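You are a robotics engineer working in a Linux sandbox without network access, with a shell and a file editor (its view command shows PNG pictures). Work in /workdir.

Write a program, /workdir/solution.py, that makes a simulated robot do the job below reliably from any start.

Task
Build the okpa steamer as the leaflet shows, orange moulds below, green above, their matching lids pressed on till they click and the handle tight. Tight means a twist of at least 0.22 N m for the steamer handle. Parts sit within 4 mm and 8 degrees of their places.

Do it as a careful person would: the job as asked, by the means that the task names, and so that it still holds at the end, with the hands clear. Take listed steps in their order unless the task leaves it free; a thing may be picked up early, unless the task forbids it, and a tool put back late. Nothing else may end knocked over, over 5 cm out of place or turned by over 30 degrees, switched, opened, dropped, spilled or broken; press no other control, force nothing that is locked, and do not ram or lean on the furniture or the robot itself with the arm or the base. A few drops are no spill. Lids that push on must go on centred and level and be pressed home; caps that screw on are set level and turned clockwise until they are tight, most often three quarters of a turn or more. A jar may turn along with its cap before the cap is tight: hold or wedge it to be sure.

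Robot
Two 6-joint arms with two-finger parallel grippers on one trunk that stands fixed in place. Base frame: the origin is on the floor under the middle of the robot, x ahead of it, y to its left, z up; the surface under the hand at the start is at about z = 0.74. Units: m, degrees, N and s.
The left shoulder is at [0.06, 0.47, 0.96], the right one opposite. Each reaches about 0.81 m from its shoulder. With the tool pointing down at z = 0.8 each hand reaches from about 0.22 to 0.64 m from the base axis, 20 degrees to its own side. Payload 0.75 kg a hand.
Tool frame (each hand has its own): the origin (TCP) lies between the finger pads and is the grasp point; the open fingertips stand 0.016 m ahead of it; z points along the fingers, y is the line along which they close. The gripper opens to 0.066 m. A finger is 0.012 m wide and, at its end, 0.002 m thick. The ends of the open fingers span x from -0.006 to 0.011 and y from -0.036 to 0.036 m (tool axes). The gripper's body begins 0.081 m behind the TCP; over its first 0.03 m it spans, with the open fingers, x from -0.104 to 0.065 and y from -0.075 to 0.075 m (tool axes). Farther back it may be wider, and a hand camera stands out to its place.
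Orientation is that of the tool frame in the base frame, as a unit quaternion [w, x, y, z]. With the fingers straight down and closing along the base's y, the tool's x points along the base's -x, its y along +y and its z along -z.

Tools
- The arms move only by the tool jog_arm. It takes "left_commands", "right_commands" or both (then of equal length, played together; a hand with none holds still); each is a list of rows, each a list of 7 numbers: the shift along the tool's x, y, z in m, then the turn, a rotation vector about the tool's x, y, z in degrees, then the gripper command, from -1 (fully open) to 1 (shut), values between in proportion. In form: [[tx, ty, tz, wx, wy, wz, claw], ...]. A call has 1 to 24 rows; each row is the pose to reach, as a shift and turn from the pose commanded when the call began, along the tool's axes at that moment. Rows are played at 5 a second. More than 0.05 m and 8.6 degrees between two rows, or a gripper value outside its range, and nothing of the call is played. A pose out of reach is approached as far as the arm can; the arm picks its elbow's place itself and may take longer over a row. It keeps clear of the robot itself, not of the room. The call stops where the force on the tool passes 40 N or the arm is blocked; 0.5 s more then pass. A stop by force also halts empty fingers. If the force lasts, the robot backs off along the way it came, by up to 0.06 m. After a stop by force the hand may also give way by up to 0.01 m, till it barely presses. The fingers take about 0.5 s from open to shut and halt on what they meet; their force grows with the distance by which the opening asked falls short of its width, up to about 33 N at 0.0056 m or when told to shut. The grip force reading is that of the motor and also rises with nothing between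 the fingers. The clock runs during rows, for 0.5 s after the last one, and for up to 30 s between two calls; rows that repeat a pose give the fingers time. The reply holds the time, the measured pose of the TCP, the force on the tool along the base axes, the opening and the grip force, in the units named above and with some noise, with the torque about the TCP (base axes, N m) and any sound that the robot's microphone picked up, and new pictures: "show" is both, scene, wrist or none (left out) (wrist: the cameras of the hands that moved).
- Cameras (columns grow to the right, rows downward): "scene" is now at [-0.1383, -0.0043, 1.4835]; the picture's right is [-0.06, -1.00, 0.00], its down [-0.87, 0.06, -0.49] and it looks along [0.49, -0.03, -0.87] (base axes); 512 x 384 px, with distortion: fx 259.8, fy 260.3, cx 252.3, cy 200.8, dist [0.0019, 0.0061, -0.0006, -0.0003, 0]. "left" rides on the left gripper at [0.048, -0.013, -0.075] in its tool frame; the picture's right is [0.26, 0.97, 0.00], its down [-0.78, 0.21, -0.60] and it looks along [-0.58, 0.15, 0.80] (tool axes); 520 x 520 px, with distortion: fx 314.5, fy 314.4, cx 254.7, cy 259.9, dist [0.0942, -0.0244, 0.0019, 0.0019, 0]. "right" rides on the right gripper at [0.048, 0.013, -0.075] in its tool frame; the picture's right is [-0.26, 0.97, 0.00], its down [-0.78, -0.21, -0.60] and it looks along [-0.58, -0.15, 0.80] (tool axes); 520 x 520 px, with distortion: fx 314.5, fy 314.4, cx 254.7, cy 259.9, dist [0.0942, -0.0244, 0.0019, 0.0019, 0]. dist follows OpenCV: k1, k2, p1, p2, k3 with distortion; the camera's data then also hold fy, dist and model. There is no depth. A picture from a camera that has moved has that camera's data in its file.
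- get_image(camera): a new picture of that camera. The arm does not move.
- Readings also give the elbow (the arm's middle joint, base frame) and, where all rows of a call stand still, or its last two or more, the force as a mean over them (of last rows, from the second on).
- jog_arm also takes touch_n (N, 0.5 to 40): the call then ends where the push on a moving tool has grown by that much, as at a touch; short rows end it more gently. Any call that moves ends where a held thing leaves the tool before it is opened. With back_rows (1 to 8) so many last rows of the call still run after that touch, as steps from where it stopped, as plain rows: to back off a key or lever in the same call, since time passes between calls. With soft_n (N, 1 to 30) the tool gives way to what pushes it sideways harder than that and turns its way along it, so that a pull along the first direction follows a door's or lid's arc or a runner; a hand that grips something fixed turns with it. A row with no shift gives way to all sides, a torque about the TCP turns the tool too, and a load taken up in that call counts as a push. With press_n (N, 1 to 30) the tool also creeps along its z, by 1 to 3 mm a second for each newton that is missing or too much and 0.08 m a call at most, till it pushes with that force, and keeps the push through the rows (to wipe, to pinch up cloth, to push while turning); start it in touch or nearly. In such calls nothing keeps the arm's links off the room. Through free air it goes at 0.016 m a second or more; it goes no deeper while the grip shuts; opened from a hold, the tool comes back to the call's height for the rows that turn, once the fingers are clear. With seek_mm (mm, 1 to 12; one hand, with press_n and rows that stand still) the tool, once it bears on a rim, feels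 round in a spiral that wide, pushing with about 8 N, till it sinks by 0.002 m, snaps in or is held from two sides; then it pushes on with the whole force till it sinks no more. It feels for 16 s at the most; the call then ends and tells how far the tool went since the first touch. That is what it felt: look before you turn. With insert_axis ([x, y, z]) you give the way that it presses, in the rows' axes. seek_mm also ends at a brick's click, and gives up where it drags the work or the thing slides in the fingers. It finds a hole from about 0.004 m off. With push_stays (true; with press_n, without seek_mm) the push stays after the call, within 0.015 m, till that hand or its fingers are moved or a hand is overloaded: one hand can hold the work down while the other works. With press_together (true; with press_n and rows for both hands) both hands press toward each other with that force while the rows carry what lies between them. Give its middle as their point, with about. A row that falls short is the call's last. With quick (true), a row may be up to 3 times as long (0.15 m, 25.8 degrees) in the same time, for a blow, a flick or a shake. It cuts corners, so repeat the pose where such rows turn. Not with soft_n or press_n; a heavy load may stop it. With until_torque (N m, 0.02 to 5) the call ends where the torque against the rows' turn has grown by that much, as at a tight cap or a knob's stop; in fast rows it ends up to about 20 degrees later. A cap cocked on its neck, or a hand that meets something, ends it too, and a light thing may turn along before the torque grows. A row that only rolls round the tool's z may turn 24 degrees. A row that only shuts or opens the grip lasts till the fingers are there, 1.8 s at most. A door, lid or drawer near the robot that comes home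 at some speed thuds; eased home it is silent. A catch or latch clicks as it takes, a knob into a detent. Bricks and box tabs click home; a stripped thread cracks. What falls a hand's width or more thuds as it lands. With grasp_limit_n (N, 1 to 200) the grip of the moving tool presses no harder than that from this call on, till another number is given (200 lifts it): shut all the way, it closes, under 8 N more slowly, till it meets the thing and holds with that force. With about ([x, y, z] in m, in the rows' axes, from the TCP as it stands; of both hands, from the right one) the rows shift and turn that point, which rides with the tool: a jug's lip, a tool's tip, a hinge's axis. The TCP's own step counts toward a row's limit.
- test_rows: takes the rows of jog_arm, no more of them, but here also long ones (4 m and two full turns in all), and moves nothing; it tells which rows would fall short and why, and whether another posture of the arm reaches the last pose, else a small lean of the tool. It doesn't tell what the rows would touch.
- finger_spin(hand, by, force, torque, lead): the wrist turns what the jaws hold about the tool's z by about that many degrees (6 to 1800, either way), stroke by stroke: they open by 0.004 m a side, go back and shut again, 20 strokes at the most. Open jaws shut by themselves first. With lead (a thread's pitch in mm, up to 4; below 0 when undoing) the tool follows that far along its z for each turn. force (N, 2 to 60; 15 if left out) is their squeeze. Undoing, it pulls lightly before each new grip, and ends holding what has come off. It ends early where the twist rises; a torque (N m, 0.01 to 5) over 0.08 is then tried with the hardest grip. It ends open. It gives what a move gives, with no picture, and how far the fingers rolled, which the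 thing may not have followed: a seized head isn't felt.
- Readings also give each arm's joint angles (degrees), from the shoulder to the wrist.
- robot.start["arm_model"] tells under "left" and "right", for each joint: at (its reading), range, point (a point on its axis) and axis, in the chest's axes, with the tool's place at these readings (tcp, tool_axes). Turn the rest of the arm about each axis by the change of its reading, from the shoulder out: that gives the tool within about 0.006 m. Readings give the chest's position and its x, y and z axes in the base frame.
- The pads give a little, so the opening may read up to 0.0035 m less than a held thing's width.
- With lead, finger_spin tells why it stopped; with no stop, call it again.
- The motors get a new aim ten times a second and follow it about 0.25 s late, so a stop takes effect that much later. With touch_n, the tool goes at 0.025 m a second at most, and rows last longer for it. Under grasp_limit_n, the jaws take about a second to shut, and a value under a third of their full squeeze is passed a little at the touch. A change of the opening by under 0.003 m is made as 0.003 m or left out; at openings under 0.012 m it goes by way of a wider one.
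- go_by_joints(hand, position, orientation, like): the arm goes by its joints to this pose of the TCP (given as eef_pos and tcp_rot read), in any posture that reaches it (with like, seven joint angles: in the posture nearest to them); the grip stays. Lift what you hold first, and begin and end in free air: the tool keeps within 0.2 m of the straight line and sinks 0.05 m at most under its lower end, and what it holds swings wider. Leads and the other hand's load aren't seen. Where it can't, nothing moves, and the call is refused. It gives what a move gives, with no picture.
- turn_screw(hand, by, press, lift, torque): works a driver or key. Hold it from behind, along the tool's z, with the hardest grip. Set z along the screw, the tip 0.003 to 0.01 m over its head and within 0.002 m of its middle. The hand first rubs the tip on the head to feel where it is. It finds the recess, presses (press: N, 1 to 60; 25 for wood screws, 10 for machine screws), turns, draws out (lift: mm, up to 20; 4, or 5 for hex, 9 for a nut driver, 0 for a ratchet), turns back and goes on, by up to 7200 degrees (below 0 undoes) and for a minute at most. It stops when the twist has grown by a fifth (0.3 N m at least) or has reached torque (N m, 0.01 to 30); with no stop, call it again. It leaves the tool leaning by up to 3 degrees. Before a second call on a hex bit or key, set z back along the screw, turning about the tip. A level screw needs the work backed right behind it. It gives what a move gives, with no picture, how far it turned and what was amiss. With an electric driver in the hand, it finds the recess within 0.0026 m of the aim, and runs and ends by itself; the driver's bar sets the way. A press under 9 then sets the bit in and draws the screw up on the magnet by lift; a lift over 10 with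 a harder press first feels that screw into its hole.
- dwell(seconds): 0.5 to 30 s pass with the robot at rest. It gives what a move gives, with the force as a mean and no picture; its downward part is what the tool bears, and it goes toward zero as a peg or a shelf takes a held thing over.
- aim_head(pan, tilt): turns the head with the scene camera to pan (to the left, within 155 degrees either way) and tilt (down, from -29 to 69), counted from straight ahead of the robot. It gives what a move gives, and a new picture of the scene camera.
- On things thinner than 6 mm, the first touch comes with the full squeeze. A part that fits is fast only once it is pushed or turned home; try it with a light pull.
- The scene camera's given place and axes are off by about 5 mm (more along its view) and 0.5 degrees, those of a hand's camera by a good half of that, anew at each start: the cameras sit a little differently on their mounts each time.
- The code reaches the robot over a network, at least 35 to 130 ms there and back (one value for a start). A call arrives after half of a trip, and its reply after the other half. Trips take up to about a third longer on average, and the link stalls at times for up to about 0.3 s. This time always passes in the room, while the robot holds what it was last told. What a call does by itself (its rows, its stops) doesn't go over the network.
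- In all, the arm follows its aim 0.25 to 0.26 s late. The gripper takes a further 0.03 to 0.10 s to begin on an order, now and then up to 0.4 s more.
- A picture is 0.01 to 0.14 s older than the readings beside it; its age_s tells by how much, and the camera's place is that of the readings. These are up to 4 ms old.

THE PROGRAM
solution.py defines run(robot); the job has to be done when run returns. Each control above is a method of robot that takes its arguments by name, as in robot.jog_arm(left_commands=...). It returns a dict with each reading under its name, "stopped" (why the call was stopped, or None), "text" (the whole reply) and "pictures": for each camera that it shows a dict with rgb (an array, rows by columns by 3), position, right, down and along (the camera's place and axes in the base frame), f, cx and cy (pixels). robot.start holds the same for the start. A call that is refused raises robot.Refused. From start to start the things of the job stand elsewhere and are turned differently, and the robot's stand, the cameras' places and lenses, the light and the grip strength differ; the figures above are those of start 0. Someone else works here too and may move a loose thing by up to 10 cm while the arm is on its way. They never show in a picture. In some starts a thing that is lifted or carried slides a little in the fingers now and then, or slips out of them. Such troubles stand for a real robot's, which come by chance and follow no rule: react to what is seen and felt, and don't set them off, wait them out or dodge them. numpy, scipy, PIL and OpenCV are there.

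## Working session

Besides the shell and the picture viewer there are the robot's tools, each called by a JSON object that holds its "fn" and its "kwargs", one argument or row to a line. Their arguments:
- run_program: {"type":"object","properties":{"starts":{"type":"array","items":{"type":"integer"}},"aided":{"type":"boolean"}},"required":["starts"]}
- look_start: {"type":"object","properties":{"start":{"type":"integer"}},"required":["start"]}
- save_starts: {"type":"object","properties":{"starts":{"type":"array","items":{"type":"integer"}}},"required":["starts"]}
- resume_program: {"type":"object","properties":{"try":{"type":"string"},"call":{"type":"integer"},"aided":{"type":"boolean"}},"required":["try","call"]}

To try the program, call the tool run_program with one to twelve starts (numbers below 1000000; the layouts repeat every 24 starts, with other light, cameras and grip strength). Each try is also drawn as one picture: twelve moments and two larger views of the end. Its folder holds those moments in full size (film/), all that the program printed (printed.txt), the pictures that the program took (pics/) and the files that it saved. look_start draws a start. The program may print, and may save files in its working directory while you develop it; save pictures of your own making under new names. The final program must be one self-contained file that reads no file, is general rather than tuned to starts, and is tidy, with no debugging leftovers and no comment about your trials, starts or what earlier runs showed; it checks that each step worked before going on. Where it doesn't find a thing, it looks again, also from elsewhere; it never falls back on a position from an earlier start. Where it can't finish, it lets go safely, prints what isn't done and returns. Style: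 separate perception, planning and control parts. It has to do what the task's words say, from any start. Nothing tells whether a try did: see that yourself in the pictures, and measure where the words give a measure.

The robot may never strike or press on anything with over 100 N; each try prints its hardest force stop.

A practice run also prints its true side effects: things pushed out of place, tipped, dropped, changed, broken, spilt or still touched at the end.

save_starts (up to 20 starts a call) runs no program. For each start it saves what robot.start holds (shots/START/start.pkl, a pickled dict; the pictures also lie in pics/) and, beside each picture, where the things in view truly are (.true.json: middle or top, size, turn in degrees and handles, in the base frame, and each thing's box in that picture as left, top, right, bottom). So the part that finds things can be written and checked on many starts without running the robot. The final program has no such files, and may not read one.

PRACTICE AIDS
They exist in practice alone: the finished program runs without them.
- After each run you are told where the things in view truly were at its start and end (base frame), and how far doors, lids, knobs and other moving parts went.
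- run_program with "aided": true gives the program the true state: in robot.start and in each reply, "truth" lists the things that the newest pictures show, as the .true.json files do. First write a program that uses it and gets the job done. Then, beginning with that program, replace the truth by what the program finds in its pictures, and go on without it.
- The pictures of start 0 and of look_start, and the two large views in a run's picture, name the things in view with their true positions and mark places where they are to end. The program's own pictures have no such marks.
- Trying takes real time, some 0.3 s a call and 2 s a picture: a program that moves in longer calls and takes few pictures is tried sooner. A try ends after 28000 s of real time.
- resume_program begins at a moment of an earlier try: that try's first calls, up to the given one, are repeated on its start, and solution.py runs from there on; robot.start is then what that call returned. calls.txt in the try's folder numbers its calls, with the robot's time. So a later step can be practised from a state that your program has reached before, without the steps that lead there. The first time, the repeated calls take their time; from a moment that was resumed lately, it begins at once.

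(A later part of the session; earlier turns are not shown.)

{"fn": "run_program", "kwargs": {
  "starts": [0],
  "aided": true
}}

```text
start 0: the program ran to its end; ended at 9 s after 12 calls; force stops 0; side effects: none; picture: runs/004_start0/film.png
truly, at the start (base frame, m): steamer foot middle [0.456, -0.049, 0.815], turned -93.0 degrees; steamer tier middle [0.504, 0.328, 0.761], turned -169.0 degrees; orange mould middle [0.285, 0.379, 0.773], turned -35.0 degrees; orange mould middle [0.318, 0.26, 0.773], turned -177.0 degrees; orange mould middle [0.285, 0.151, 0.773], turned 104.0 degrees; steamer tier middle [0.49, -0.473, 0.761], turned -4.0 degrees; green mould middle [0.336, -0.443, 0.773], turned -91.0 degrees; green mould middle [0.279, -0.354, 0.773], turned 153.0 degrees; green mould middle [0.474, -0.206, 0.773], turned -160.0 degrees; spacer tube middle [0.596, 0.038, 0.765], turned 160.0 degrees; orange lid middle [0.59, 0.137, 0.761], turned -173.0 degrees; orange lid middle [0.484, 0.145, 0.761], turned -92.0 degrees; orange lid middle [0.398, 0.104, 0.758], turned -21.0 degrees; green lid middle [0.293, -0.122, 0.752], turned -126.0 degrees; green lid middle [0.288, 0.02, 0.752], turned 66.0 degrees; green lid middle [0.661, -0.206, 0.752], turned -21.0 degrees
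truly, at the end (base frame, m): steamer foot middle [0.456, -0.049, 0.815], turned -93.0 degrees; steamer tier middle [0.504, 0.328, 0.761], turned -169.0 degrees; orange mould middle [0.285, 0.379, 0.773], turned -35.0 degrees; orange mould middle [0.318, 0.26, 0.773], turned -177.0 degrees; orange mould middle [0.285, 0.151, 0.773], turned 104.0 degrees; steamer tier middle [0.49, -0.473, 0.761], turned -4.0 degrees; green mould middle [0.336, -0.443, 0.773], turned -91.0 degrees; green mould middle [0.279, -0.354, 0.773], turned 153.0 degrees; green mould middle [0.474, -0.206, 0.773], turned -160.0 degrees; spacer tube middle [0.596, 0.038, 0.765], turned 160.0 degrees; orange lid middle [0.59, 0.137, 0.761], turned -173.0 degrees; orange lid middle [0.484, 0.145, 0.761], turned -92.0 degrees; orange lid middle [0.398, 0.104, 0.758], turned -21.0 degrees; green lid middle [0.293, -0.122, 0.752], turned -126.0 degrees; green lid middle [0.288, 0.02, 0.752], turned 66.0 degrees; green lid middle [0.661, -0.206, 0.752], turned -21.0 degrees
tilt: [-3.6, 60.7]
taken
dict_keys(['stopped', 'text', 'taken', 'truth', 'pictures'])
time_s: 5.7
left_eef_pos: [0.5809, 0.2695, 1.0009]
left_tcp_rot: [0.368, 0.0, 0.93, 0.008]
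left_ft_force: [9.6, -6.1, -0.5]
left_ft_torque: [0.02, 0.05, 0.13]
left_grip_width: 0.066
left_grip_force: 0.1
left_joint angles: [27.9, 17.3, 0.0, 88.6, -31.7, 39.3, 46.4]
left_elbow: [0.1889, 0.402, 1.229]
right_eef_pos: [0.4142, -0.208, 0.9833]
right_tcp_rot: [-0.009, -0.002, 1.0, -0.006]
right_ft_force: [0.6, 1.0, 0.0]
right_ft_torque: [-0.05, 0.0, -0.05]
right_grip_width: 0.066
right_grip_force: 0.2
right_joint angles: [36.4, 17.7, 0.0, 80.8, 0.1, 82.7, 36.2]
right_elbow: [0.1791, -0.3818, 1.2282]
chest position: [-0.0001, 0.0001, 0.9599]
chest axes: [[1.0, 0.0, 0.0], [0.0, 1.0, 0.0], [0.0, 0.0, 1.0]]
head pan, tilt: [-3.6, 60.7]
taken
dict_keys(['stopped', 'text', 'taken', 'truth', 'pictures'])
time_s: 7.0
left_eef_pos: [0.5735, 0.1425, 0.8869]
left_tcp_rot: [0.371, 0.006, 0.929, 0.01]
left_ft_force: [-8.3, 6.3, 2.2]
left_ft_torque: [0.1, 0.09, 0.01]
left_grip_width: 0.066
left_grip_force: 0.1
left_joint angles: [41.3, 37.5, 0.0, 78.1, -46.8, 39.4, 71.0]
left_elbow: [0.233, 0.3178, 1.1619]
right_eef_pos: [0.4142, -0.2081, 0.9833]
right_tcp_rot: [-0.009, -0.002, 1.0, -0.005]
right_ft_force: [0.6, 0.5, 0.7]
right_ft_torque: [-0.08, 0.03, -0.04]
right_grip_width: 0.066
right_grip_force: 0.0
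right_joint angles: [36.4, 17.7, 0.0, 80.8, 0.1, 82.7, 36.2]
right_elbow: [0.1791, -0.3818, 1.2282]
chest position: [-0.0001, 0.0001, 0.9599]
chest axes: [[1.0, 0.0, 0.0], [0.0, 1.0, 0.0], [0.0, 0.0, 1.0]]
head pan, tilt: [-3.6, 60.7]
taken
dict_keys(['stopped', 'text', 'taken', 'truth', 'pictures'])
time_s: 8.5
left_eef_pos: [0.5776, 0.2715, 0.8814]
left_tcp_rot: [0.37, 0.001, 0.929, 0.009]
left_ft_force: [8.5, -3.8, -3.6]
left_ft_torque: [0.11, 0.05, 0.01]
left_grip_width: 0.066
left_grip_force: 0.1
left_joint angles: [27.9, 26.5, 0.0, 99.3, -54.4, 24.4, 72.4]
left_elbow: [0.2249, 0.382, 1.2019]
right_eef_pos: [0.4143, -0.2081, 0.9833]
right_tcp_rot: [-0.009, -0.002, 1.0, -0.005]
right_ft_force: [-0.3, 0.2, 0.7]
right_ft_torque: [-0.04, 0.0, -0.05]
right_grip_width: 0.066
right_grip_force: 0.2
right_joint angles: [36.4, 17.7, 0.0, 80.8, 0.1, 82.6, 36.2]
right_elbow: [0.1791, -0.3818, 1.2282]
chest position: [-0.0001, 0.0001, 0.9599]
chest axes: [[1.0, 0.0, 0.0], [0.0, 1.0, 0.0], [0.0, 0.0, 1.0]]
head pan, tilt: [-3.6, 60.7]
taken
dict_keys(['stopped', 'text', 'taken', 'truth', 'pictures'])
```

```bash
cd /workdir; ls -R runs/004_start0; head -c 3500 runs/004_start0/printed.txt | cut -c1-600; cat runs/004_start0/calls.txt
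```

```text
runs/004_start0:
calls.txt
film
film.png
pics
printed.txt
solution.py

runs/004_start0/film:
00_0s.png
01_0s.png
02_0s.png
03_6s.png
04_6s.png
05_6s.png
06_6s.png
07_6s.png
08_6s.png
09_9s.png
10_9s.png
11_9s.png

runs/004_start0/pics:
000_left.json
000_left.png
000_right.json
000_right.png
000_scene.json
000_scene.png
002_left.json
002_left.png
004_left.json
004_left.png
006_left.json
006_left.png
009_left.json
009_left.png
011_left.json
011_left.png
013_left.json
013_left.png
['Refused', 'start']
[{'name': 'steamer foot', 'centre': [0.456, -0.049, 0.815], 'size': [0.176, 0.176, 0.15], 'yaw': -93.0, 'tilt': 0, 'foot_top_z': [0.74, 0.89]}, {'name': 'steamer tier', 'centre': [0.504, 0.328, 0.761], 'size': [0.19, 0.19, 0.025], 'yaw': -169.0, 'tilt': 0, 'foot_top_z': [0.749, 0.774]}, {'name': 'orange mould', 'centre': [0.285, 0.379, 0.773], 'size': [0.057, 0.057, 0.048], 'yaw': -35.0, 'tilt': 0, 'foot_top_z': [0.749, 0.797]}, {'name': 'orange mould', 'centre': [0.318, 0.26, 0.773], 'size': [0.057, 0.057, 0.048], 'yaw': -177.0, 'tilt': 0, 'foot_top_z': [0.749, 0.797]}, {'name': 'orange mould
time_s: 1.6
left_eef_pos: [0.4482, 0.169, 0.9846]
left_tcp_rot: [0.244, 0.001, 0.97, 0.01]
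left_ft_force: [7.6, -8.5, 0.2]
left_ft_torque: [0.02, 0.11, 0.06]
left_grip_width: 0.066
left_grip_force: 0.1
left_joint angles: [46.1, 14.5, 0.0, 89.9, -24.6, 58.3, 55.8]
left_elbow: [0.1519, 0.3741, 1.235]
right_eef_pos: [0.4142, -0.2081, 0.9834]
right_tcp_rot: [-0.009, -0.002, 1.0, -0.006]
right_ft_force: [0.3, 0.7, -0.3]
right_ft_torque: [-0.08, -0.01, -0.05]
right_grip_width: 0.066
right_grip_force: 0.0
right_joint angles: [36.5, 17.7, 0.0, 80.8, 0.0, 82.7, 36.2]
right_elbow: [0.1791, -0.3818, 1.2282]
chest position: [-0.0001, 0.0001, 0.9599]
chest axes: [[1.0, 0.0, 0.0], [0.0, 1.0, 0.0], [0.0, 0.0, 1.0]]
head pan, tilt: [-3.6, 60.7]
taken
dict_keys(['stopped', 'text', 'taken', 'truth', 'pictures'])
time_s: 2.9
left_eef_pos: [0.5584, 0.221, 0.9743]
left_tcp_rot: [0.375, 0.0, 0.927, 0.003]
left_ft_force: [2.2, -0.5, 2.7]
left_ft_torque: [0.05, 0.1, 0.01]
left_grip_width: 0.066
left_grip_force: 0.0
left_joint angles: [34.8, 19.6, 0.0, 90.9, -40.1, 38.3, 59.8]
left_elbow: [0.189, 0.3809, 1.223]
right_eef_pos: [0.4142, -0.2081, 0.9834]
right_tcp_rot: [-0.009, -0.002, 1.0, -
1 1.6 s go_by_joints
2 1.7 s get_image
3 2.9 s go_by_joints
4 3.0 s get_image
5 4.3 s go_by_joints
6 4.4 s get_image
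7 5.7 s go_by_joints
8 5.8 s get_image
9 7.0 s go_by_joints
10 7.1 s get_image
11 8.5 s go_by_joints
12 8.6 s get_image
```

View /workdir/runs/004_start0/film.png

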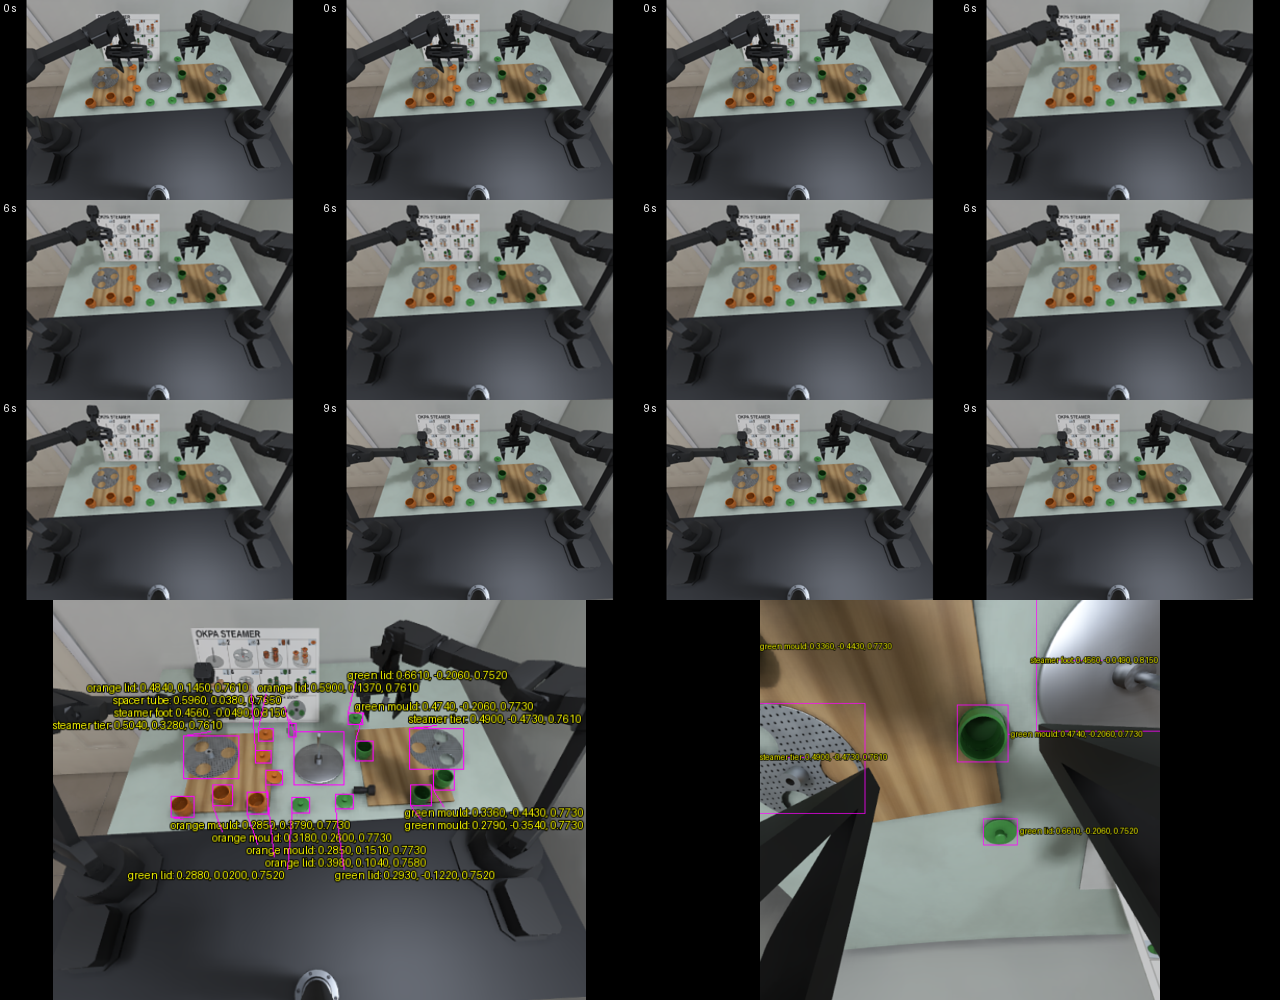

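```bash
cd /workdir; python3 -c "
import cv2,numpy as np
ims=[cv2.imread(f'runs/004_start0/pics/{n}_left.png')[::-1,::-1] for n in ['002','004','006','009','011','013']]
g=np.vstack([np.hstack(ims[:3]),np.hstack(ims[3:])])
cv2.imwrite('tmp/a.png',g)"
```

```text
(no output)
```

View /workdir/tmp/a.png

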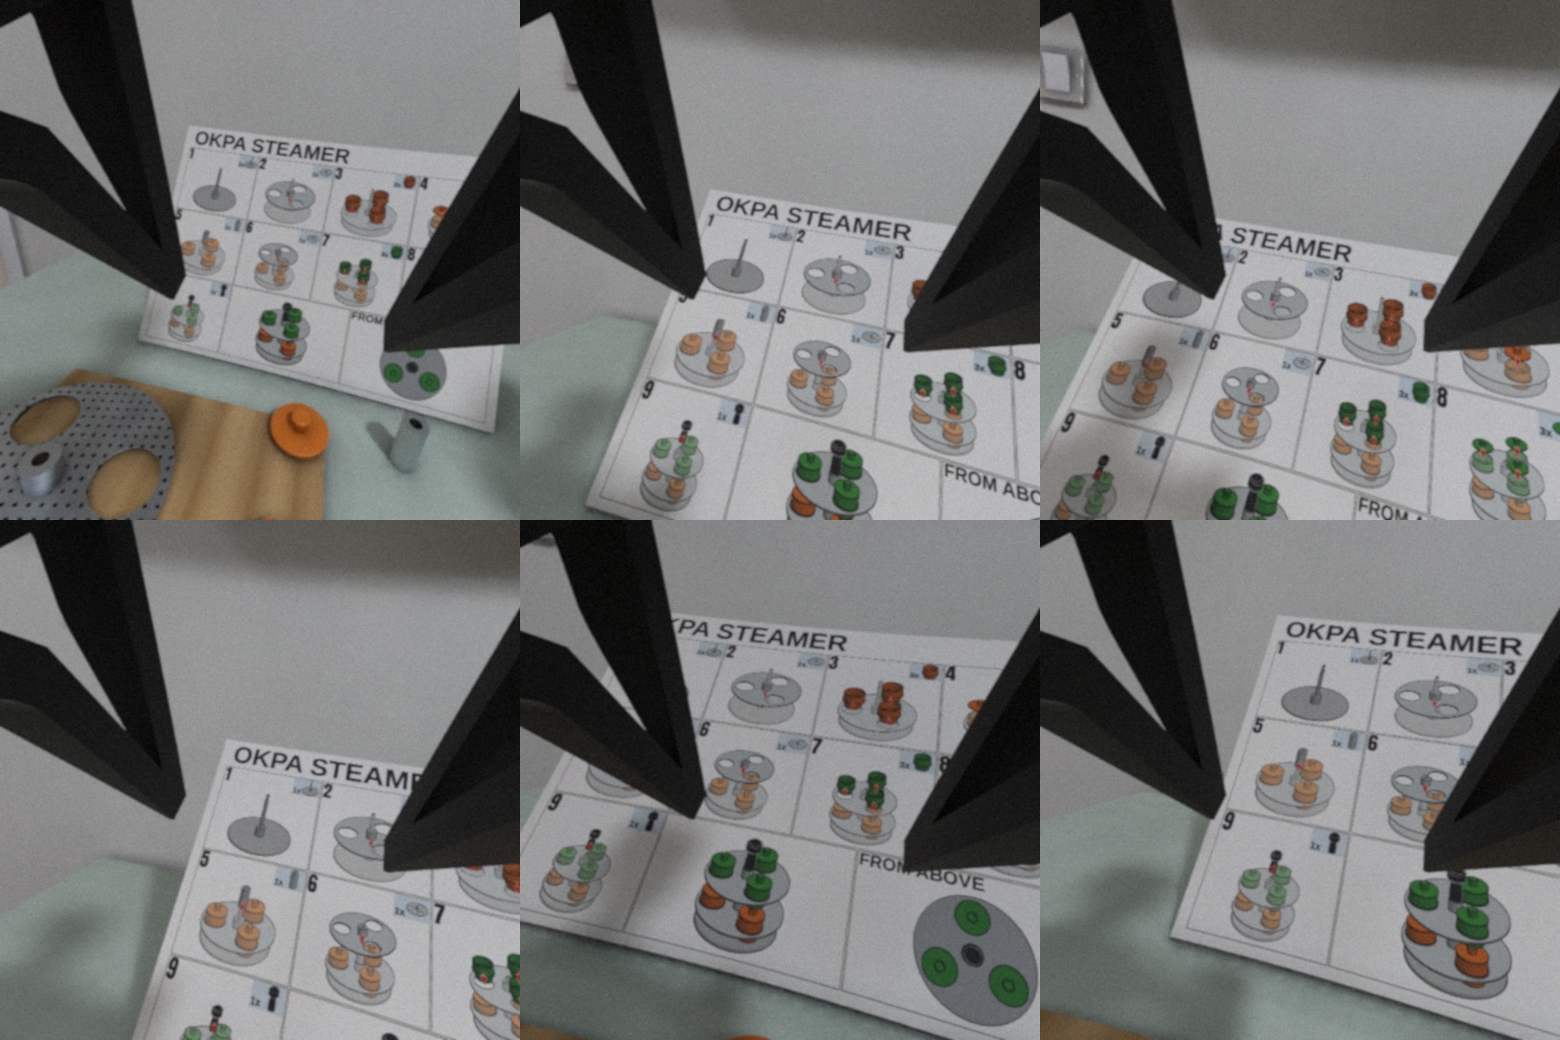

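```bash
cd /workdir; cat > dev.py <<'EOF'
import numpy as np, json, cv2, pickle
def loadpic(path):
    p=json.load(open(path.replace('.png','.json')))
    for k in ('position','right','down','along','dist'): p[k]=np.array(p[k],float)
    p['rgb']=cv2.imread(path)[:,:,::-1].copy()
    return p
def ray(p,uv):
    K=np.array([[p['f'],0,p['cx']],[0,p['fy'],p['cy']],[0,0,1]])
    n=cv2.undistortPoints(np.array(uv,float).reshape(-1,1,2),K,p['dist']).reshape(-1,2)
    return n[:,:1]*p['right']+n[:,1:]*p['down']+p['along']
def onz(p,uv,z):
    d=ray(p,uv); return p['position']+d*((z-p['position'][2])/d[:,2:3])
def tri(obs):
    A=np.zeros((3,3));b=np.zeros(3)
    for p,uv in obs:
        d=ray(p,[uv])[0];d/=np.linalg.norm(d);M=np.eye(3)-np.outer(d,d);A+=M;b+=M@p['position']
    return np.linalg.solve(A,b)
def sheet(ims,cols,out,scale=1):
    ims=[cv2.resize(i,None,fx=scale,fy=scale,interpolation=cv2.INTER_CUBIC if scale>1 else cv2.INTER_AREA) if scale!=1 else i for i in ims]
    h=max(i.shape[0] for i in ims);w=max(i.shape[1] for i in ims)
    rows=(len(ims)+cols-1)//cols
    g=np.zeros((rows*h,cols*w,3),np.uint8)
    for k,i in enumerate(ims): g[k//cols*h:k//cols*h+i.shape[0],k%cols*w:k%cols*w+i.shape[1]]=i
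    cv2.imwrite(out,g[:,:,::-1])
EOF
python3 -c "
from dev import *
p=loadpic('runs/004_start0/pics/002_left.png')
print(onz(p,[(519-139,519-341),(519-495,519-432)],0.745))
s=loadpic('runs/004_start0/pics/000_scene.png')
print(tri([(p,(519-188,519-126)),(s,(132,27))]))
for i in range(24):
    s=pickle.load(open(f'shots/{i}/start.pkl','rb'))
    o=[]
    for c in ('scene','left','right'):
        g=s['pictures'][c]['rgb'].astype(np.float32).mean(2)
        gx=np.hypot(cv2.Sobel(g,cv2.CV_32F,1,0),cv2.Sobel(g,cv2.CV_32F,0,1))
        n=np.median(np.abs(g-cv2.GaussianBlur(g,(0,0),2)))
        o.append((round(float(g.mean())),round(float(np.percentile(gx,99.7))),round(float(n),1)))
    print(i,o,s['head pan, tilt'])
"
```

```text
[[ 0.6523784   0.35568751  0.745     ]
 [ 0.65597209 -0.05235585  0.745     ]]
[0.82906118 0.35662942 0.99419069]
0 [(88, 563, 0.8), (102, 258, 2.0), (110, 453, 1.0)] [-3.6, 60.7]
1 [(127, 552, 1.0), (131, 502, 0.9), (131, 505, 1.3)] [5.1, 44.5]
2 [(102, 434, 1.2), (114, 516, 1.0), (125, 403, 1.1)] [-0.8, 49.1]
3 [(115, 571, 1.1), (125, 421, 1.1), (112, 435, 1.0)] [9.5, 44.7]
4 [(129, 550, 2.2), (113, 371, 1.1), (120, 602, 1.4)] [3.9, 53.5]
5 [(101, 398, 0.9), (110, 442, 0.8), (116, 438, 1.2)] [0.1, 48.0]
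6 [(121, 604, 2.0), (112, 470, 1.0), (124, 567, 0.8)] [-3.9, 50.8]
7 [(113, 565, 1.4), (108, 374, 0.9), (120, 449, 1.5)] [-6.6, 41.9]
8 [(128, 623, 0.9), (136, 364, 2.2), (115, 430, 0.7)] [1.2, 58.6]
9 [(114, 474, 2.1), (116, 504, 1.1), (112, 476, 1.2)] [0.8, 43.4]
10 [(117, 465, 0.9), (104, 402, 1.0), (127, 514, 1.0)] [4.3, 47.2]
11 [(118, 500, 1.9), (125, 446, 1.8), (132, 415, 1.6)] [-4.2, 54.3]
12 [(112, 457, 1.8), (140, 521, 0.9), (142, 550, 1.7)] [-1.3, 51.7]
13 [(147, 677, 0.9), (136, 437, 1.4), (128, 486, 1.8)] [-1.4, 49.0]
14 [(149, 689, 1.0), (132, 411, 0.8), (142, 437, 1.2)] [3.9, 52.3]
15 [(127, 661, 1.5), (123, 426, 1.3), (115, 391, 1.4)] [-5.3, 45.6]
16 [(126, 598, 1.1), (147, 625, 1.6), (130, 614, 0.9)] [-4.3, 52.2]
17 [(116, 538, 1.2), (115, 530, 1.9), (115, 489, 1.1)] [-12.8, 56.2]
18 [(111, 446, 1.4), (110, 408, 1.4), (110, 381, 1.2)] [-3.4, 55.8]
19 [(109, 509, 1.9), (93, 446, 1.4), (142, 440, 0.9)] [-2.5, 55.2]
20 [(104, 496, 1.8), (106, 357, 1.4), (115, 389, 1.6)] [-0.9, 56.6]
21 [(135, 657, 1.3), (132, 450, 1.4), (134, 413, 1.3)] [0.3, 53.3]
22 [(114, 581, 1.1), (98, 284, 0.9), (111, 546, 0.9)] [10.0, 55.5]
23 [(92, 550, 1.7), (123, 390, 2.0), (89, 416, 1.1)] [-4.6, 56.6]
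```

```bash
cd /workdir; cat > solution.py <<'EOF'
import numpy as np, time, pickle
from scipy.spatial.transform import Rotation as Rot
def R_of(q): return Rot.from_quat([q[1],q[2],q[3],q[0]]).as_matrix()
def q_of(R):
    x,y,z,w=Rot.from_matrix(R).as_quat(); return [float(w),float(x),float(y),float(z)]
DOWN=np.diag([-1.,1,-1])
def run(robot):
    s=robot.start
    cam={}
    for h in ('left','right'):
        R=R_of(s[h+'_tcp_rot']);p=np.array(s[h+'_eef_pos']);c=s['pictures'][h]
        cam[h]=(R.T@(c['position']-p),R.T@np.c_[c['right'],c['down'],c['along']])
        print(cam[h])
    def look(h,target,dist,pitch,yaw=0):
        R=Rot.from_euler('z',yaw,degrees=True).as_matrix()@Rot.from_euler('y',-pitch,degrees=True).as_matrix()@DOWN
        d=cam[h][1]@np.array([0.03,-0.2,1]);d/=np.linalg.norm(d)
        p=np.array(target)-R@(cam[h][0]+d*dist)+[0,0,0.012]
        try:
            r=robot.go_by_joints(hand=h,position=list(p),orientation=q_of(R))
        except robot.Refused as e:
            print('refused',e); return
        r=robot.get_image(camera=h)
        print(h,target,r[h+'_eef_pos'],r['taken'] if 'taken' in r else None)
    for row,(x,z) in enumerate(((0.785,0.925),(0.735,0.86),(0.69,0.79))):
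        for y in (0.30,0.2,0.1,0.02):
            look('left',[x,y,z],0.16,25)
    robot.go_by_joints(hand='left',position=[0.4,0.3,1.0],orientation=q_of(DOWN))
    look('left',[0.504,0.328,0.76],0.18,0)
    look('left',[0.504,0.328,0.76],0.16,30)
    look('left',[0.318,0.26,0.78],0.15,0)
    look('left',[0.398,0.104,0.76],0.14,0)
    look('left',[0.596,0.038,0.78],0.14,20)
    robot.go_by_joints(hand='left',position=[0.4,0.3,1.0],orientation=q_of(DOWN))
    look('right',[0.456,-0.049,0.88],0.14,0)
    look('right',[0.456,-0.049,0.87],0.15,45,40)
    look('right',[0.456,-0.049,0.81],0.25,45,40)
    robot.go_by_joints(hand='right',position=[0.35,-0.25,0.98],orientation=q_of(DOWN))
    look('right',[0.32,-0.19,0.76],0.15,0)
    look('right',[0.32,-0.19,0.76],0.15,25,80)
    look('right',[0.474,-0.206,0.78],0.15,0)
    look('right',[0.474,-0.206,0.78],0.16,35,30)
EOF
```

```text
(no output)
```

{"fn": "run_program", "kwargs": {
  "starts": [24],
  "aided": true
}}

```text
start 24: the program crashed; ended at 2 s after 6 calls; force stops 0; side effects: none; picture: runs/005_start24/film.png
truly, at the start (base frame, m): steamer foot middle [0.456, -0.049, 0.815], turned -93.0 degrees; steamer tier middle [0.504, 0.328, 0.761], turned -169.0 degrees; orange mould middle [0.285, 0.379, 0.773], turned -35.0 degrees; orange mould middle [0.318, 0.26, 0.773], turned -177.0 degrees; orange mould middle [0.285, 0.151, 0.773], turned 104.0 degrees; steamer tier middle [0.49, -0.473, 0.761], turned -4.0 degrees; green mould middle [0.336, -0.443, 0.773], turned -91.0 degrees; green mould middle [0.279, -0.354, 0.773], turned 153.0 degrees; green mould middle [0.474, -0.206, 0.773], turned -160.0 degrees; spacer tube middle [0.596, 0.038, 0.765], turned 160.0 degrees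; orange lid middle [0.59, 0.137, 0.761], turned -173.0 degrees; orange lid middle [0.484, 0.145, 0.761], turned -92.0 degrees; orange lid middle [0.398, 0.104, 0.758], turned -21.0 degrees; green lid middle [0.293, -0.122, 0.752], turned -126.0 degrees; green lid middle [0.288, 0.02, 0.752], turned 66.0 degrees; green lid middle [0.661, -0.206, 0.752], turned -21.0 degrees
truly, at the end (base frame, m): steamer foot middle [0.456, -0.049, 0.815], turned -93.0 degrees; steamer tier middle [0.504, 0.328, 0.761], turned -169.0 degrees; orange mould middle [0.285, 0.379, 0.773], turned -35.0 degrees; orange mould middle [0.318, 0.26, 0.773], turned -177.0 degrees; orange mould middle [0.285, 0.151, 0.773], turned 104.0 degrees; steamer tier middle [0.49, -0.473, 0.761], turned -4.0 degrees; green mould middle [0.336, -0.443, 0.773], turned -91.0 degrees; green mould middle [0.279, -0.354, 0.773], turned 153.0 degrees; green mould middle [0.474, -0.206, 0.773], turned -160.0 degrees; spacer tube middle [0.596, 0.038, 0.765], turned 160.0 degrees; orange lid middle [0.59, 0.137, 0.761], turned -173.0 degrees; orange lid middle [0.484, 0.145, 0.761], turned -92.0 degrees; orange lid middle [0.398, 0.104, 0.758], turned -21.0 degrees; green lid middle [0.293, -0.122, 0.752], turned -126.0 degrees; green lid middle [0.288, 0.02, 0.752], turned 66.0 degrees; green lid middle [0.661, -0.206, 0.752], turned -21.0 degrees
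(array([ 0.04816513, -0.01383438, -0.07489105]), array([[ 2.54641192e-01, -7.75915067e-01, -5.77130293e-01],
       [ 9.67063293e-01,  2.04857765e-01,  1.51339846e-01],
       [ 8.42557984e-04, -5.96679986e-01,  8.02516147e-01]]))
(array([ 0.04787364,  0.01470731, -0.07367984]), array([[-0.25848163, -0.77478881, -0.57693474],
       [ 0.9660064 , -0.20810763, -0.15340698],
       [-0.00125412, -0.59698196,  0.80223661]]))
refused it found no way there; nothing moved
refused it found no way there; nothing moved
refused it found no way there; nothing moved
refused it found no way there; nothing moved
Traceback (most recent call last):
  File "solution.py", line 26, in run
    look('left',[x,y,z],0.16,25)
    ~~~~^^^^^^^^^^^^^^^^^^^^^^^^
  File "solution.py", line 23, in look
    print(h,target,r[h+'_eef_pos'],r['taken'] if 'taken' in r else None)
                   ~^^^^^^^^^^^^^^
KeyError: 'left_eef_pos'
```

```bash
cd /workdir; cat > solution.py <<'EOF'
import numpy as np, time, pickle
from scipy.spatial.transform import Rotation as Rot
def R_of(q): return Rot.from_quat([q[1],q[2],q[3],q[0]]).as_matrix()
def q_of(R):
    x,y,z,w=Rot.from_matrix(R).as_quat(); return [float(w),float(x),float(y),float(z)]
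DOWN=np.diag([-1.,1,-1])
SH={'left':np.array([.06,.47,.96]),'right':np.array([.06,-.47,.96])}
def run(robot):
    s=robot.start
    cam={};log=[]
    for h in ('left','right'):
        R=R_of(s[h+'_tcp_rot']);p=np.array(s[h+'_eef_pos']);c=s['pictures'][h]
        cam[h]=(R.T@(c['position']-p),R.T@np.c_[c['right'],c['down'],c['along']])
    def look(h,target,dist,pitch,yaw=None):
        if yaw is None:
            v=np.array(target)-SH[h]; yaw=np.degrees(np.arctan2(v[1],v[0]))
        while True:
            R=Rot.from_euler('z',yaw,degrees=True).as_matrix()@Rot.from_euler('y',-pitch,degrees=True).as_matrix()@DOWN
            d=cam[h][1]@np.array([0.03,-0.2,1]);d/=np.linalg.norm(d)
            p=np.array(target)-R@(cam[h][0]+d*dist)+[0,0,0.012]
            if np.linalg.norm(p-0.2*R[:,2]-SH[h])<0.595 or pitch>70: break
            pitch+=3
        try:
            r=robot.go_by_joints(hand=h,position=list(p),orientation=q_of(R))
        except robot.Refused as e:
            print('refused',e); return
        r2=robot.get_image(camera=h)
        print(h,target,pitch,r[h+'_eef_pos'],r2['taken'] if 'taken' in r2 else None)
    for row,(x,z) in enumerate(((0.785,0.925),(0.735,0.86),(0.69,0.79))):
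        for y in (0.30,0.2,0.1,0.02):
            look('left',[x,y,z],0.165,25,-15)
    robot.go_by_joints(hand='left',position=[0.4,0.3,1.0],orientation=q_of(DOWN))
    look('left',[0.504,0.328,0.76],0.18,0)
    look('left',[0.504,0.328,0.76],0.16,30)
    look('left',[0.318,0.26,0.78],0.15,0)
    look('left',[0.398,0.104,0.76],0.14,0)
    look('left',[0.596,0.038,0.78],0.14,20)
    robot.go_by_joints(hand='left',position=[0.4,0.3,1.0],orientation=q_of(DOWN))
    look('right',[0.456,-0.049,0.88],0.14,0)
    look('right',[0.456,-0.049,0.87],0.15,45,40)
    look('right',[0.456,-0.049,0.81],0.25,35,40)
    robot.go_by_joints(hand='right',position=[0.35,-0.25,0.98],orientation=q_of(DOWN))
    look('right',[0.32,-0.19,0.76],0.15,0,0)
    look('right',[0.32,-0.19,0.76],0.15,15,80)
    look('right',[0.474,-0.206,0.78],0.15,0)
    look('right',[0.474,-0.206,0.79],0.16,25,30)
EOF
```

```text
(no output)
```

{"fn": "run_program", "kwargs": {
  "starts": [24]
}}

```text
start 24: the program ran to its end; ended at 39 s after 50 calls; force stops 0; side effects: none; picture: runs/006_start24/film.png
truly, at the start (base frame, m): steamer foot middle [0.456, -0.049, 0.815], turned -93.0 degrees; steamer tier middle [0.504, 0.328, 0.761], turned -169.0 degrees; orange mould middle [0.285, 0.379, 0.773], turned -35.0 degrees; orange mould middle [0.318, 0.26, 0.773], turned -177.0 degrees; orange mould middle [0.285, 0.151, 0.773], turned 104.0 degrees; steamer tier middle [0.49, -0.473, 0.761], turned -4.0 degrees; green mould middle [0.336, -0.443, 0.773], turned -91.0 degrees; green mould middle [0.279, -0.354, 0.773], turned 153.0 degrees; green mould middle [0.474, -0.206, 0.773], turned -160.0 degrees; spacer tube middle [0.596, 0.038, 0.765], turned 160.0 degrees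; orange lid middle [0.59, 0.137, 0.761], turned -173.0 degrees; orange lid middle [0.484, 0.145, 0.761], turned -92.0 degrees; orange lid middle [0.398, 0.104, 0.758], turned -21.0 degrees; green lid middle [0.293, -0.122, 0.752], turned -126.0 degrees; green lid middle [0.288, 0.02, 0.752], turned 66.0 degrees; green lid middle [0.661, -0.206, 0.752], turned -21.0 degrees
truly, at the end (base frame, m): steamer foot middle [0.457, -0.048, 0.815], turned -93.0 degrees; steamer tier middle [0.504, 0.328, 0.761], turned -169.0 degrees; orange mould middle [0.285, 0.379, 0.773], turned -35.0 degrees; orange mould middle [0.318, 0.26, 0.773], turned -177.0 degrees; orange mould middle [0.285, 0.151, 0.773], turned 104.0 degrees; steamer tier middle [0.49, -0.473, 0.761], turned -4.0 degrees; green mould middle [0.336, -0.443, 0.773], turned -91.0 degrees; green mould middle [0.279, -0.354, 0.773], turned 153.0 degrees; green mould middle [0.474, -0.206, 0.773], turned -160.0 degrees; spacer tube middle [0.596, 0.038, 0.765], turned 160.0 degrees; orange lid middle [0.59, 0.137, 0.761], turned -173.0 degrees; orange lid middle [0.484, 0.145, 0.761], turned -92.0 degrees; orange lid middle [0.398, 0.104, 0.758], turned -21.0 degrees; green lid middle [0.293, -0.122, 0.752], turned -126.0 degrees; green lid middle [0.288, 0.02, 0.752], turned 66.0 degrees; green lid middle [0.661, -0.206, 0.752], turned -21.0 degrees
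left [0.785, 0.3, 0.925] 37 [0.7227, 0.3136, 0.9685] 
left [0.785, 0.2, 0.925] 46 [0.7146, 0.2024, 0.9657] 
left [0.785, 0.1, 0.925] 58 [0.7068, 0.1074, 0.9418] 
refused it found no way there; nothing moved
left [0.735, 0.3, 0.86] 25 [0.6853, 0.3066, 0.9038] 
left [0.735, 0.2, 0.86] 31 [0.6721, 0.2, 0.9107] 
left [0.735, 0.1, 0.86] 43 [0.6626, 0.1036, 0.8987] 
left [0.735, 0.02, 0.86] 58 [0.6576, 0.0317, 0.8766] 
left [0.69, 0.3, 0.79] 25 [0.6373, 0.3055, 0.8376] 
left [0.69, 0.2, 0.79] 25 [0.6328, 0.2023, 0.8479] 
left [0.69, 0.1, 0.79] 31 [0.6264, 0.1033, 0.8405] 
left [0.69, 0.02, 0.79] 46 [0.6172, 0.0287, 0.8271] 
left [0.504, 0.328, 0.76] 0 [0.4715, 0.3261, 0.8549] 
left [0.504, 0.328, 0.76] 30 [0.4513, 0.3375, 0.8132] 
left [0.318, 0.26, 0.78] 0 [0.2988, 0.2694, 0.8421] 
left [0.398, 0.104, 0.76] 0 [0.3848, 0.1139, 0.8151] 
left [0.596, 0.038, 0.78] 23 [0.5649, 0.0552, 0.822] 
right [0.456, -0.049, 0.88] 3 [0.4443, -0.0624, 0.9328] 
right [0.456, -0.049, 0.87] 45 [0.4176, -0.0904, 0.8983] 
right [0.456, -0.049, 0.81] 35 [0.3512, -0.1334, 0.9026] 
right [0.32, -0.19, 0.76] 0 [0.3056, -0.1953, 0.8321] 
right [0.32, -0.19, 0.76] 15 [0.313, -0.2217, 0.8189] 
right [0.474, -0.206, 0.78] 0 [0.4558, -0.2174, 0.8458] 
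right [0.474, -0.206, 0.79] 25 [0.4318, -0.2358, 0.8452]
```

```bash
cd /workdir; python3 -c "
from dev import *
import glob
fs=sorted(glob.glob('runs/006_start24/pics/*.png'))[3:]
print(fs)
ims=[loadpic(f)['rgb'][::-1,::-1] for f in fs]
sheet(ims[:11],4,'tmp/a.png')
sheet(ims[11:],4,'tmp/b.png')
"
```

```text
['runs/006_start24/pics/002_left.png', 'runs/006_start24/pics/004_left.png', 'runs/006_start24/pics/006_left.png', 'runs/006_start24/pics/010_left.png', 'runs/006_start24/pics/012_left.png', 'runs/006_start24/pics/014_left.png', 'runs/006_start24/pics/016_left.png', 'runs/006_start24/pics/018_left.png', 'runs/006_start24/pics/021_left.png', 'runs/006_start24/pics/023_left.png', 'runs/006_start24/pics/025_left.png', 'runs/006_start24/pics/029_left.png', 'runs/006_start24/pics/031_left.png', 'runs/006_start24/pics/033_left.png', 'runs/006_start24/pics/036_left.png', 'runs/006_start24/pics/038_left.png', 'runs/006_start24/pics/041_right.png', 'runs/006_start24/pics/044_right.png', 'runs/006_start24/pics/046_right.png', 'runs/006_start24/pics/049_right.png', 'runs/006_start24/pics/052_right.png', 'runs/006_start24/pics/054_right.png', 'runs/006_start24/pics/056_right.png']
```

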